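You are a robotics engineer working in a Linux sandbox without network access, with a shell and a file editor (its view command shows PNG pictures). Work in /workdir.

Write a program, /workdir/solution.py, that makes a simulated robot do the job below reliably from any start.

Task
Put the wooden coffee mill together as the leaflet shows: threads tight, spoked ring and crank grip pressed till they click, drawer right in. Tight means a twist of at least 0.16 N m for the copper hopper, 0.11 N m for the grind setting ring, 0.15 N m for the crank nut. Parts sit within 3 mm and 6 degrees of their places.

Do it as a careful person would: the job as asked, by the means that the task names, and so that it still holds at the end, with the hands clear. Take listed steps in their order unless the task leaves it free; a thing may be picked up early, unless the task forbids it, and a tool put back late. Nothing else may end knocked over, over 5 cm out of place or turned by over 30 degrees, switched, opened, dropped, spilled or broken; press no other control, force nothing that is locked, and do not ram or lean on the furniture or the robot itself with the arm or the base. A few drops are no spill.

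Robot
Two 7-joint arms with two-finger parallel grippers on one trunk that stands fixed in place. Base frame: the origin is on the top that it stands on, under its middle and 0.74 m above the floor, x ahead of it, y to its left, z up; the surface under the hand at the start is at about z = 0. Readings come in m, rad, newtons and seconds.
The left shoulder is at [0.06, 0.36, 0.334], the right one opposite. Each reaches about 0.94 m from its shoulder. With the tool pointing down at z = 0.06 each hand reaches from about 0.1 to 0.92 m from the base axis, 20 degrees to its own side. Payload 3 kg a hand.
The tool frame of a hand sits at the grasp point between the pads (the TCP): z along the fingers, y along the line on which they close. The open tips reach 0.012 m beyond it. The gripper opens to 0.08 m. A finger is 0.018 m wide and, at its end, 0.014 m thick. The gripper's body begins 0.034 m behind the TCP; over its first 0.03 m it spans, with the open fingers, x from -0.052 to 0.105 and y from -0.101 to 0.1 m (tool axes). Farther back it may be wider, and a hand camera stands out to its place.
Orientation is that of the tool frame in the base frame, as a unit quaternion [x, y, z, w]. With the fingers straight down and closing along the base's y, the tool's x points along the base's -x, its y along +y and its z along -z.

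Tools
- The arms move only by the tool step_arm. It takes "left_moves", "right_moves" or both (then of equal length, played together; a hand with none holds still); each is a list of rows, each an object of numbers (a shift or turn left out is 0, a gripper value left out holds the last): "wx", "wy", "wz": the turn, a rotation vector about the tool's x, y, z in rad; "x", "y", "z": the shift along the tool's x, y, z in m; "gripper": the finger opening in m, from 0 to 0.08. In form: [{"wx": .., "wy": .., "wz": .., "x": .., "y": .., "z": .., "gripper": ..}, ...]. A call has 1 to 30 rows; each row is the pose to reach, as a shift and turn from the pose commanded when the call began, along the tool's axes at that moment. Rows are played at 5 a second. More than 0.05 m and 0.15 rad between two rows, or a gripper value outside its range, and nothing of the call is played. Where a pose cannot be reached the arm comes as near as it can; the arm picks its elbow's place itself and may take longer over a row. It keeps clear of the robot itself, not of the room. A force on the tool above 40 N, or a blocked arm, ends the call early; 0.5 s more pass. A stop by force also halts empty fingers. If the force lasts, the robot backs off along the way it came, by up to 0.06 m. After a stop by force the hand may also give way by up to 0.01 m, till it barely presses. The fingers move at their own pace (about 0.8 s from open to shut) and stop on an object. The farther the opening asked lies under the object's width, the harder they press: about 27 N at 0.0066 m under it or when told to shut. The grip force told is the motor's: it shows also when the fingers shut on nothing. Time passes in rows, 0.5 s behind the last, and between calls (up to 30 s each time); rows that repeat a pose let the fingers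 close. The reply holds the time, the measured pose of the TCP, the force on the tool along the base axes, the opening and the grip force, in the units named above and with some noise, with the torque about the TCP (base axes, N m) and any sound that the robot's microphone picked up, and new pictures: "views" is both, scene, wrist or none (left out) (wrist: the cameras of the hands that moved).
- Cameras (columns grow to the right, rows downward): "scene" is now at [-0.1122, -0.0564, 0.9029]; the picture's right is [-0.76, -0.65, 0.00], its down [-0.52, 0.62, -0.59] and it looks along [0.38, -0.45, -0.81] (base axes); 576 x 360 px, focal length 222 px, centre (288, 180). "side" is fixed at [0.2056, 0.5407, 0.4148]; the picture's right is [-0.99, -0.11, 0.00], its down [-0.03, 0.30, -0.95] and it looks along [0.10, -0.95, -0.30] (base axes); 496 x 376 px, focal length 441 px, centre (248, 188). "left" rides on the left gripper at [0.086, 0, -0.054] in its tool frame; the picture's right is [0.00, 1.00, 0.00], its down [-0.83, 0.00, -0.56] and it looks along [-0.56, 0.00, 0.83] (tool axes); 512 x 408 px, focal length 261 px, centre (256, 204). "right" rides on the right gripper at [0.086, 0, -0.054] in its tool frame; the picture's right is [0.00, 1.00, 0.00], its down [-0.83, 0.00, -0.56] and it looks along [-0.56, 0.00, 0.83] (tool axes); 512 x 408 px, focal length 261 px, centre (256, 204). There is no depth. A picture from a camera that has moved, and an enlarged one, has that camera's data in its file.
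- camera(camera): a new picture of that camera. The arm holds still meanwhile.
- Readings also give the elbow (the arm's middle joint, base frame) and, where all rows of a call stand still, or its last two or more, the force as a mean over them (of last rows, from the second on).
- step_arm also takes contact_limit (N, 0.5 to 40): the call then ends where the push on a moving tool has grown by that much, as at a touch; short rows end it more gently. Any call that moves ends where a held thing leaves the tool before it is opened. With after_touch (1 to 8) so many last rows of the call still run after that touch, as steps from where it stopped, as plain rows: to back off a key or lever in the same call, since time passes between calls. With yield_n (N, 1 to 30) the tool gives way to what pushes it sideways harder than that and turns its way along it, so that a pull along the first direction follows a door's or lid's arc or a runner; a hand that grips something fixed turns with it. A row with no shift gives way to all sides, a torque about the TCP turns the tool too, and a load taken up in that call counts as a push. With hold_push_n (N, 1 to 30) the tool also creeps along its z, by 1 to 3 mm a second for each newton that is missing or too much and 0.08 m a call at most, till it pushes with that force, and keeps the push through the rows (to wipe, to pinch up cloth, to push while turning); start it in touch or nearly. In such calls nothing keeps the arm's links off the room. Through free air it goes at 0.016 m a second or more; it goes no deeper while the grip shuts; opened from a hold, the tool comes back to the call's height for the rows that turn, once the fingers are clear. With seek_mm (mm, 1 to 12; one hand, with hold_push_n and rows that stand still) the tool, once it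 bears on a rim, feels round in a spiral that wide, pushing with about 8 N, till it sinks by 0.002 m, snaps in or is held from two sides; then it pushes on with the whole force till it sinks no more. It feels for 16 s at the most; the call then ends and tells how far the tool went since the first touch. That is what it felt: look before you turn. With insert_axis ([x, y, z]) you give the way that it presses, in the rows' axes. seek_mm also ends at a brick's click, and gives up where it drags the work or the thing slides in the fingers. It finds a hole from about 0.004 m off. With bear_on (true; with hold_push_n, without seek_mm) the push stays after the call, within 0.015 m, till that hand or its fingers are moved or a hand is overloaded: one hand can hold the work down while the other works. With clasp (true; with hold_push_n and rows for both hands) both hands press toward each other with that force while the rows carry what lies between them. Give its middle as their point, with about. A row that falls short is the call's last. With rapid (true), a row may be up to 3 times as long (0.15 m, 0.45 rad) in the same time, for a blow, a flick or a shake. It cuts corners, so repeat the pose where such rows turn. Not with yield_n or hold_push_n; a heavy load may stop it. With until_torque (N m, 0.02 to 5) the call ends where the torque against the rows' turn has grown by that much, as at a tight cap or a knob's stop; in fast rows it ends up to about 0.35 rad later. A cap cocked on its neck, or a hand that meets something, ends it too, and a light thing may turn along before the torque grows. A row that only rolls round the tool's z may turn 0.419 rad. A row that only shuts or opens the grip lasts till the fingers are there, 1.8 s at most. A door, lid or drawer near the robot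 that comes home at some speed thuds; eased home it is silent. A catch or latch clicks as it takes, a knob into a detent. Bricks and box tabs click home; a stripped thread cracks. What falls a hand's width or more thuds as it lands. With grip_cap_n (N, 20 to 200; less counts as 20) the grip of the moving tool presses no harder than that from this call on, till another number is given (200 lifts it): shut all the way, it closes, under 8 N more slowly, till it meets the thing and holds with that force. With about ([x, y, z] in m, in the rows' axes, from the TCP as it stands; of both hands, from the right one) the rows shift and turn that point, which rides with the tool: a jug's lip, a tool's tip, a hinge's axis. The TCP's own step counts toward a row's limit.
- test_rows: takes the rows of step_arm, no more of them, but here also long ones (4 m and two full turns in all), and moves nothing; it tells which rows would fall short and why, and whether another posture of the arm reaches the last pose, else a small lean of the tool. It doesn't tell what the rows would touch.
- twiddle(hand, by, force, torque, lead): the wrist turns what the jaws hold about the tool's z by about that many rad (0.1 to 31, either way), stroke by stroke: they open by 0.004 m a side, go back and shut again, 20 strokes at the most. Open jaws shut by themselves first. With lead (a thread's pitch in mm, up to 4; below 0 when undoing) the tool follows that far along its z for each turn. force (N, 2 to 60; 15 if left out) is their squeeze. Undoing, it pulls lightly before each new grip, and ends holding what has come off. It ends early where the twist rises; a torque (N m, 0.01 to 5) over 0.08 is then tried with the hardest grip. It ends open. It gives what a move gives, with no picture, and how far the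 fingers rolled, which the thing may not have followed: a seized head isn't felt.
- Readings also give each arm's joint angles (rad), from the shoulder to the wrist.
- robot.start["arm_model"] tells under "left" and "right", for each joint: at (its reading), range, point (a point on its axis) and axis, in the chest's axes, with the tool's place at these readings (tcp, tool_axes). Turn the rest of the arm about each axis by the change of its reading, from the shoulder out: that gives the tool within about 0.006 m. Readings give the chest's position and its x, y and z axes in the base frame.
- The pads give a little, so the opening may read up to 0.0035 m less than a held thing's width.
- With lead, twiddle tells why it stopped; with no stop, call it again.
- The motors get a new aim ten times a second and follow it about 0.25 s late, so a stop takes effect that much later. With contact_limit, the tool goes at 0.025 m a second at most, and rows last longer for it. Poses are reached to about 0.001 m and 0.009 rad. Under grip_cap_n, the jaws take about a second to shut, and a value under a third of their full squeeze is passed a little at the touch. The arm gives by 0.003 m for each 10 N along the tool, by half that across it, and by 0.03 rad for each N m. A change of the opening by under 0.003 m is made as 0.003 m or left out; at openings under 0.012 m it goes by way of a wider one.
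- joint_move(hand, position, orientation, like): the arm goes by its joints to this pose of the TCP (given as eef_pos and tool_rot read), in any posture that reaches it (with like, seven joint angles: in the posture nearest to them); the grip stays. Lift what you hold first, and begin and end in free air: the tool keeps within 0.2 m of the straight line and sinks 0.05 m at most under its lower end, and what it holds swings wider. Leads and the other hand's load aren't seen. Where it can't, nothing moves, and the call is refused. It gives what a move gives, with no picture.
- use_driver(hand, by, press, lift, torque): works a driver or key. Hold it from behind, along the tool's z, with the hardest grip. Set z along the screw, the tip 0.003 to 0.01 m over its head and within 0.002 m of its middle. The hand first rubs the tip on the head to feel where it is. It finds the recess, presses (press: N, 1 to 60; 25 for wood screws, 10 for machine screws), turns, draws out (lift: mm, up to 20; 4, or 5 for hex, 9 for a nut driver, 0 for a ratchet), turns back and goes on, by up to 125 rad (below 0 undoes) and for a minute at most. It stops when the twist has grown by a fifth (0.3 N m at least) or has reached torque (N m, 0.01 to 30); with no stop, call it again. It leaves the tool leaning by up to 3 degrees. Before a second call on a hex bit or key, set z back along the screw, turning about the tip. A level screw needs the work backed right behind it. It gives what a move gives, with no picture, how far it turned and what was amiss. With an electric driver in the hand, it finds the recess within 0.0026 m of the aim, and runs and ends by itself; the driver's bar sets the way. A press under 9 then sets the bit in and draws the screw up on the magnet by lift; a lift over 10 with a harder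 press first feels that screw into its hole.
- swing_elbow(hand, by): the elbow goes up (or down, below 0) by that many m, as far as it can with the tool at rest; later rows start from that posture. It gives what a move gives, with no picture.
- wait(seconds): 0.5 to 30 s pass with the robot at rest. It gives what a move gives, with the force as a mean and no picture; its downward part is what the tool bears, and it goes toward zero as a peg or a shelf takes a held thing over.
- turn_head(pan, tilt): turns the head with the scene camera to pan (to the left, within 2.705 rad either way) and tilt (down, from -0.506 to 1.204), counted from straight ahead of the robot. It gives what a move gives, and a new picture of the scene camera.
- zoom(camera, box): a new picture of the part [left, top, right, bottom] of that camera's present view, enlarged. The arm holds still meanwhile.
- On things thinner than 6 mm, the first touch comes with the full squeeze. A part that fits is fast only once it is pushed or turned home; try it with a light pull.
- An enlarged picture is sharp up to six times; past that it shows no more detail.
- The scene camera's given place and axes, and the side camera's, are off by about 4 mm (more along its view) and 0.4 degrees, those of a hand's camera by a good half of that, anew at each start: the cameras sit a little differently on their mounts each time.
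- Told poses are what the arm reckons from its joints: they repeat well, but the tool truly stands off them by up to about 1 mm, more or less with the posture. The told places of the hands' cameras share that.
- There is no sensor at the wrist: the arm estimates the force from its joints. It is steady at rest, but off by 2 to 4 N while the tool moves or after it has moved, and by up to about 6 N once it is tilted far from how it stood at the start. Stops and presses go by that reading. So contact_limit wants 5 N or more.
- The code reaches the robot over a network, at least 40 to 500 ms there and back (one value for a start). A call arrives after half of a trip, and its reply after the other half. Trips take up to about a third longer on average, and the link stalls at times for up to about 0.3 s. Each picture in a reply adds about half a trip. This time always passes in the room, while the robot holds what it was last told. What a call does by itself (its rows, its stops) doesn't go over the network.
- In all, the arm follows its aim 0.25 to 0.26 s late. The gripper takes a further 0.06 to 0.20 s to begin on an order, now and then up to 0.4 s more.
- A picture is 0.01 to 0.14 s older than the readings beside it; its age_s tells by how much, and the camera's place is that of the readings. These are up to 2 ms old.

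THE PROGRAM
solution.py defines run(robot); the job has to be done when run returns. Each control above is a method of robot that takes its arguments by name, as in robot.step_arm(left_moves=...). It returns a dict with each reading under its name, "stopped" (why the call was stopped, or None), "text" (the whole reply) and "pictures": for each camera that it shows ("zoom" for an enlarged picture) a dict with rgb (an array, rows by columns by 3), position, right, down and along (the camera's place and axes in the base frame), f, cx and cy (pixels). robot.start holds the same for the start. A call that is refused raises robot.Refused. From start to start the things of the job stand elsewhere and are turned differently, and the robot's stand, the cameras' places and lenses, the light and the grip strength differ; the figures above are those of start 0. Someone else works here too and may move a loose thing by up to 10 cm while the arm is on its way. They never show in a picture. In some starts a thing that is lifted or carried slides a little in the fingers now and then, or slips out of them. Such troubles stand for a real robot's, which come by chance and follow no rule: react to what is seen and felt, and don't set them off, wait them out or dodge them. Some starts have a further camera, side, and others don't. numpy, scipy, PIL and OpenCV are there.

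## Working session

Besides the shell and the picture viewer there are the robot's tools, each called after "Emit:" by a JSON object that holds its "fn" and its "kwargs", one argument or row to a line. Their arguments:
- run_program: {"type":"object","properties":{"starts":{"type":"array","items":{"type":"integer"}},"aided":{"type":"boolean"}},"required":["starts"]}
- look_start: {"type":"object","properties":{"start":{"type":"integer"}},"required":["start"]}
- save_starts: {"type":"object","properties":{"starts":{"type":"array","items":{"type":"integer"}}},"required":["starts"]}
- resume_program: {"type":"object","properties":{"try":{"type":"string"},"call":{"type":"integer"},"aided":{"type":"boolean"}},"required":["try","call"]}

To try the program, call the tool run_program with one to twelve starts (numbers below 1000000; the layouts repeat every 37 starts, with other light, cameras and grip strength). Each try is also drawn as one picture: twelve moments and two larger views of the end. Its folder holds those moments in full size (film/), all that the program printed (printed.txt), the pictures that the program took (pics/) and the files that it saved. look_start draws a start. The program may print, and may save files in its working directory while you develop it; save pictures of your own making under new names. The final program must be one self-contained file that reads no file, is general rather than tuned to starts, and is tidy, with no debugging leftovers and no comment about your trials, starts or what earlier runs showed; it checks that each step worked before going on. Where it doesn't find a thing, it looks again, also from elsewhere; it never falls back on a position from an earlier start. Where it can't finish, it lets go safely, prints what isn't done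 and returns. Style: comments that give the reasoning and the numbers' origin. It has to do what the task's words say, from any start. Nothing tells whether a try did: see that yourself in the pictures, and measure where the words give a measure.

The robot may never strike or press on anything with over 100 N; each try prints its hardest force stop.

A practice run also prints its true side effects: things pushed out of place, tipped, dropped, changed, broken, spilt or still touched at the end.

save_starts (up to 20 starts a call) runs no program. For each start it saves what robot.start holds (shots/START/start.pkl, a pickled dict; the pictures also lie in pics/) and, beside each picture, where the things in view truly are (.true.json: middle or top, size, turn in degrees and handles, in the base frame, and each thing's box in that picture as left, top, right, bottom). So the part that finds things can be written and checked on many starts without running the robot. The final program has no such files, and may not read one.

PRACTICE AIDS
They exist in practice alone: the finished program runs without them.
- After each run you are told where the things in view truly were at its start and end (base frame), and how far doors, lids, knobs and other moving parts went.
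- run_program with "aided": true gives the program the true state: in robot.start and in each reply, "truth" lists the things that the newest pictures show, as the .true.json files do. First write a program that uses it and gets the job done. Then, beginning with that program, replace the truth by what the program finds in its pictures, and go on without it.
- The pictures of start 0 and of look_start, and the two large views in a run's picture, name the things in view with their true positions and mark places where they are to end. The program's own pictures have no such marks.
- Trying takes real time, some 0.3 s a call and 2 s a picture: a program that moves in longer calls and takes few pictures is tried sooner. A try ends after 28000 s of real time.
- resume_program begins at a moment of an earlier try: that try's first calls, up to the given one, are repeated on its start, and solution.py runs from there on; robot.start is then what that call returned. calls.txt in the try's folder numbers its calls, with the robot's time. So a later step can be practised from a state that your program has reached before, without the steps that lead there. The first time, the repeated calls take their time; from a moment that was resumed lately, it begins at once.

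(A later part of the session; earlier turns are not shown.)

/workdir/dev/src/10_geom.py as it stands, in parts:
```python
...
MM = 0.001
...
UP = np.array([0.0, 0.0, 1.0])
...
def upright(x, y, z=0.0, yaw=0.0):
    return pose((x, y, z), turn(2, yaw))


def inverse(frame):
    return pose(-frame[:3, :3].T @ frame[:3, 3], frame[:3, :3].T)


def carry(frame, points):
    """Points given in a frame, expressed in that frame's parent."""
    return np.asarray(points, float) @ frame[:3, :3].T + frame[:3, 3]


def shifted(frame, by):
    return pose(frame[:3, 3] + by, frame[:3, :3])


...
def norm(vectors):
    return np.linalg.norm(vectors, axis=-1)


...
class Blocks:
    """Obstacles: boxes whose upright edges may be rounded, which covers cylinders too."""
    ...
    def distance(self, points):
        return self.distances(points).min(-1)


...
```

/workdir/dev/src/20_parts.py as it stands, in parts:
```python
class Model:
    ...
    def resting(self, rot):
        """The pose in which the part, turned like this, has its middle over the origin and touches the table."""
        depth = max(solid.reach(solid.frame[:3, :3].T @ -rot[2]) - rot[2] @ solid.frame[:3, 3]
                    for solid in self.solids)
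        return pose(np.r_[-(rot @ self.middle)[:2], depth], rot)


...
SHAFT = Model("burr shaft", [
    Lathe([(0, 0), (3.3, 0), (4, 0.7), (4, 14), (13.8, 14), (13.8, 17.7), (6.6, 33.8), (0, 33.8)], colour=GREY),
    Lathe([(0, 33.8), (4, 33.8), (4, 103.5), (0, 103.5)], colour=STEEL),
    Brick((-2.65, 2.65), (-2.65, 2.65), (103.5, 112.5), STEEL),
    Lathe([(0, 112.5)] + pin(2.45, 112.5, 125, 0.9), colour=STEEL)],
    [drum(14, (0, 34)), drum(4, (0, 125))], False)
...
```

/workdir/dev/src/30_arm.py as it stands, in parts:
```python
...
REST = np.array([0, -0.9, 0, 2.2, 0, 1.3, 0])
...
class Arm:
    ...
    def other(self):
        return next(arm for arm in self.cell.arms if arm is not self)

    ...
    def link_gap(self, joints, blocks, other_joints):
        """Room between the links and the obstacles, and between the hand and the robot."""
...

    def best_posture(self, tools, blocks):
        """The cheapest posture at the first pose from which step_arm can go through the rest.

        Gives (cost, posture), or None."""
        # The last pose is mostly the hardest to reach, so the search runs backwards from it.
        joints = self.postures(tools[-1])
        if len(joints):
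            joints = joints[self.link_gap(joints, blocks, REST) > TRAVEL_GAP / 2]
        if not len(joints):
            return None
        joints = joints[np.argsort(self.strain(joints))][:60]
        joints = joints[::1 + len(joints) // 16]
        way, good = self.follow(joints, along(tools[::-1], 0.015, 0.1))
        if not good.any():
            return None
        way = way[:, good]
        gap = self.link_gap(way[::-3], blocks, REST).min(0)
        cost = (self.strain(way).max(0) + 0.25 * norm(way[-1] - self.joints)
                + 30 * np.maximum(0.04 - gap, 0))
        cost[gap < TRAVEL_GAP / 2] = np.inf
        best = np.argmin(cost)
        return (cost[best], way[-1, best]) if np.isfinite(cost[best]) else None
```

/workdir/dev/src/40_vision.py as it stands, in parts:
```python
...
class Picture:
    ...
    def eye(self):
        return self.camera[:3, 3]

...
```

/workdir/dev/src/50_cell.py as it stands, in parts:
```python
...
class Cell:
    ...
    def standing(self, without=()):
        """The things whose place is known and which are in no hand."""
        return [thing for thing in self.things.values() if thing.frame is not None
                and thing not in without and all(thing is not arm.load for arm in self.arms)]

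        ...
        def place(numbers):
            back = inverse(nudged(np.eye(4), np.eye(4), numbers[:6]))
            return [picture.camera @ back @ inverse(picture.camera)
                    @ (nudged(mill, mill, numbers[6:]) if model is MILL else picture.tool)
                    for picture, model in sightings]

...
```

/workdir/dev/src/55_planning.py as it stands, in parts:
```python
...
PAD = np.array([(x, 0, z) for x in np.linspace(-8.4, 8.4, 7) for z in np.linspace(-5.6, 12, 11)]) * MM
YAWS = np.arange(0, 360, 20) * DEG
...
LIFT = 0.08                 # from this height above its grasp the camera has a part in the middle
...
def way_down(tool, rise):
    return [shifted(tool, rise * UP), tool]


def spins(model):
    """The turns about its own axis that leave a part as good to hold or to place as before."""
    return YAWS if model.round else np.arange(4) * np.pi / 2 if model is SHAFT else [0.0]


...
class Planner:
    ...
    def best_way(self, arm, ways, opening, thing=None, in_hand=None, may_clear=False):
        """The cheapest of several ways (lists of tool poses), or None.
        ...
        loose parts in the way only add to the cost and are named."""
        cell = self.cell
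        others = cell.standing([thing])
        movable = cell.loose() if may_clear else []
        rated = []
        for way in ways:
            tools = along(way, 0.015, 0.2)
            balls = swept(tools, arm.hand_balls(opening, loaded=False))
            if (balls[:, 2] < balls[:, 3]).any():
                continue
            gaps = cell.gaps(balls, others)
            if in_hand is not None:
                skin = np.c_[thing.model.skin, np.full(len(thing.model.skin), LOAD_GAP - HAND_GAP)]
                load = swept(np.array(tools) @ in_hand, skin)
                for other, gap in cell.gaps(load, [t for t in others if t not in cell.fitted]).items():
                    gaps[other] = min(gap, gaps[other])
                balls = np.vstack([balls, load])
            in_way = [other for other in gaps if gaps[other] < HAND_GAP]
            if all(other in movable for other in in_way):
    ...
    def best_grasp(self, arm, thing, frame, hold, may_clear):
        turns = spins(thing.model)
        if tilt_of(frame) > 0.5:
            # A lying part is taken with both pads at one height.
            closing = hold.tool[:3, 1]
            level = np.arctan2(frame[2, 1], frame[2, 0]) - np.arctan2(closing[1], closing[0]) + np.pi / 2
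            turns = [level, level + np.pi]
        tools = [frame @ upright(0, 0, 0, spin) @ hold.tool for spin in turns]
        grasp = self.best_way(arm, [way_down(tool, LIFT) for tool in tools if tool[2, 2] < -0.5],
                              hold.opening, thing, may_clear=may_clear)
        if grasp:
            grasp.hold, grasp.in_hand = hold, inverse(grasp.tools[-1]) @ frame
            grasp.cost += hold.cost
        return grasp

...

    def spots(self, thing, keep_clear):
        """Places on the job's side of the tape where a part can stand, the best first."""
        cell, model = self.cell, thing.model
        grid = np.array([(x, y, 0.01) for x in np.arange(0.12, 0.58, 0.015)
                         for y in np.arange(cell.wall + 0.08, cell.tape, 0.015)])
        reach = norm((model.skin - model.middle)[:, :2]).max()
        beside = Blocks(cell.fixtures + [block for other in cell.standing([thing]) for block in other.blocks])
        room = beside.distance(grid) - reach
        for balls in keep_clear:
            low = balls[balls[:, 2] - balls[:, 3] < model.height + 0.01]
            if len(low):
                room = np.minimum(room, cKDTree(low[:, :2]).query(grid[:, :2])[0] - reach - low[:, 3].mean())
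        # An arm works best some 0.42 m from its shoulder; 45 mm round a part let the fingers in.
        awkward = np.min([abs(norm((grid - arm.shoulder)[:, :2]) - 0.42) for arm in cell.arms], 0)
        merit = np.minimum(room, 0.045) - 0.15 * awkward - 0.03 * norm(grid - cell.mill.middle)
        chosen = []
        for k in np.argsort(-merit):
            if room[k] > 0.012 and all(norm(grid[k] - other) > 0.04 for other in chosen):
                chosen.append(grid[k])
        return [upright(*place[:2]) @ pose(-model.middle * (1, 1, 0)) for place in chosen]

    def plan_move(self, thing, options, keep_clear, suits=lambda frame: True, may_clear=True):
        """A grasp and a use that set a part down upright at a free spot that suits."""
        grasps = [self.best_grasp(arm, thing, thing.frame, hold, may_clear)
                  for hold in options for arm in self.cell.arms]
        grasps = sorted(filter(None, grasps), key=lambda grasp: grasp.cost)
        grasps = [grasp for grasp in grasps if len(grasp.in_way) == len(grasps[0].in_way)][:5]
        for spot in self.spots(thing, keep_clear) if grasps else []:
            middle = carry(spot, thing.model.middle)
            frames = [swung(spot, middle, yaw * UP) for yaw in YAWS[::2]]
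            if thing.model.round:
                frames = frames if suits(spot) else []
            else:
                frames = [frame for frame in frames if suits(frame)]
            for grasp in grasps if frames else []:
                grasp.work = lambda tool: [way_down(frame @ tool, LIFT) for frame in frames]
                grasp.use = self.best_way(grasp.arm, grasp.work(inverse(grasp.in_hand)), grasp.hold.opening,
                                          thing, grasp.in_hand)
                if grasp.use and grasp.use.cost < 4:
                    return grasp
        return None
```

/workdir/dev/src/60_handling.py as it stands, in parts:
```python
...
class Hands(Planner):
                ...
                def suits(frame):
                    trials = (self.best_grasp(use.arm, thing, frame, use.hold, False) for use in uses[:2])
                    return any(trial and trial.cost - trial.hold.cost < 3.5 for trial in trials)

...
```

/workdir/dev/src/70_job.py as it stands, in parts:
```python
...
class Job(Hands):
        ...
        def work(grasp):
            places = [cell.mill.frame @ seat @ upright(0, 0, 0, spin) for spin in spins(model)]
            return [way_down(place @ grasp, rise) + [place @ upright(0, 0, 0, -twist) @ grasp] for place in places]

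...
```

```bash
cd /workdir; cp -r dev/src dev/src_v1; python3 - <<'E'
p='dev/src/30_arm.py'; s=open(p).read()
s=s.replace('''    def best_posture(self, tools, blocks):
        """The cheapest posture at the first pose from which step_arm can go through the rest.
''','''    def best_posture(self, tools, blocks, other_joints=REST):
        """The cheapest posture at the first pose from which step_arm can go through the rest.
''')
s=s.replace("self.link_gap(joints, blocks, REST)","self.link_gap(joints, blocks, other_joints)").replace("self.link_gap(way[::-3], blocks, REST)","self.link_gap(way[::-3], blocks, other_joints)")
open(p,'w').write(s)

p='dev/src/55_planning.py'; s=open(p).read()
s=s.replace('''    return YAWS if model.round else np.arange(4) * np.pi / 2 if model is SHAFT else [0.0]
''','''    return YAWS if model.round else [0.0]
''')
s=s.replace('''            turns = [level, level + np.pi]
        tools = [frame @ upright(0, 0, 0, spin) @ hold.tool for spin in turns]
''','''            turns = [level, level + np.pi]
        tools = [frame @ upright(0, 0, 0, spin) @ hold.tool for spin in turns]
        # On a thin lying part the pads stop just short of the table.
        tools = [shifted(tool, np.clip(1.2 * MM - carry(tool, PAD)[:, 2].min(), 0, 5 * MM) * UP) for tool in tools]
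''')
s=s.replace('''            if (balls[:, 2] < balls[:, 3]).any():
                continue
''','''            if (balls[:, 2] < balls[:, 3] - 0.5 * MM).any():
                continue
''')
old=s[s.index("    def spots(self"):]
new='''    def spots(self, thing, keep_clear):
        """Places on the job's side of the tape where a part can be put, the best first."""
        cell, model = self.cell, thing.model
        grid = np.array([(x, y, 0.01) for x in np.arange(0.12, 0.58, 0.015)
                         for y in np.arange(cell.wall + 0.08, cell.tape, 0.015)])
        reach = model.size / 2 if thing.lies else norm((model.skin - model.middle)[:, :2]).max()
        beside = Blocks(cell.fixtures + [block for other in cell.standing([thing]) for block in other.blocks])
        room = beside.distance(grid) - reach
        for balls in keep_clear:
            low = balls[balls[:, 2] - balls[:, 3] < model.height + 0.01]
            if len(low):
                room = np.minimum(room, cKDTree(low[:, :2]).query(grid[:, :2])[0] - reach - low[:, 3].mean())
        # An arm works best some 0.42 m from its shoulder; 45 mm round a part let the fingers in.
        awkward = np.min([abs(norm((grid - arm.shoulder)[:, :2]) - 0.42) for arm in cell.arms], 0)
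        merit = np.minimum(room, 0.045) - 0.15 * awkward - 0.03 * norm(grid - cell.mill.middle)
        chosen = []
        for k in np.argsort(-merit):
            if room[k] > 0.012 and all(norm(grid[k] - other) > 0.04 for other in chosen):
                chosen.append(grid[k])
        return [upright(*place[:2]) for place in chosen]

    def plan_move(self, thing, keep_clear, suits=lambda frame: True, may_clear=True):
        """A grasp and a use that set a part down at a free spot that suits.

        A lying part is stood up if that can be done, else it is laid down again."""
        model = thing.model
        grasps = [self.best_grasp(arm, thing, thing.frame, hold, may_clear)
                  for hold in holds_for(thing) for arm in self.cell.arms]
        grasps = sorted(filter(None, grasps), key=lambda grasp: grasp.cost)
        for rot in [np.eye(3)] * (model is not SHAFT) + [thing.frame[:3, :3]] * bool(thing.lies):
            rest = model.resting(rot)
            able = [grasp for grasp in grasps if (rest @ inverse(grasp.in_hand))[2, 2] < -0.5]
            able = [grasp for grasp in able if len(grasp.in_way) == len(able[0].in_way)][:5]
            for spot in self.spots(thing, keep_clear)[:25] if able else []:
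                frames = [spot @ upright(0, 0, 0, yaw) @ rest for yaw in YAWS[::2]]
                if model.round and rot[2, 2] == 1:
                    frames = frames if suits(frames[0]) else []
                else:
                    frames = [frame for frame in frames if suits(frame)]
                for grasp in able if frames else []:
                    grasp.work = lambda tool: [way_down(frame @ tool, LIFT) for frame in frames]
                    grasp.use = self.best_way(grasp.arm, grasp.work(inverse(grasp.in_hand)), grasp.hold.opening,
                                              thing, grasp.in_hand)
                    if grasp.use and grasp.use.cost < 4:
                        return grasp
        return None

'''
s=s.replace(old,new)
open(p,'w').write(s)
E
grep -n 'finger_force' runs/*/printed.txt | head -3; grep -h 'finger_force' runs/01*/pics/*.json 2>/dev/null | head -3
```

```text
runs/004_start1/printed.txt:1:dict_keys(['stopped', 'text', 't', 'left_eef_pos', 'left_tool_rot', 'left_wrist_force', 'left_wrist_torque', 'left_width', 'left_finger_force', 'left_joint angles', 'left_elbow', 'right_eef_pos', 'right_tool_rot', 'right_wrist_force', 'right_wrist_torque', 'right_width', 'right_finger_force', 'right_joint angles', 'right_elbow', 'chest position', 'chest axes', 'head pan, tilt', 'truth', 'pictures', 'arm_model'])
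runs/004_start1/printed.txt:8:left_finger_force: 0.1
runs/004_start1/printed.txt:16:right_finger_force: 0.1
```

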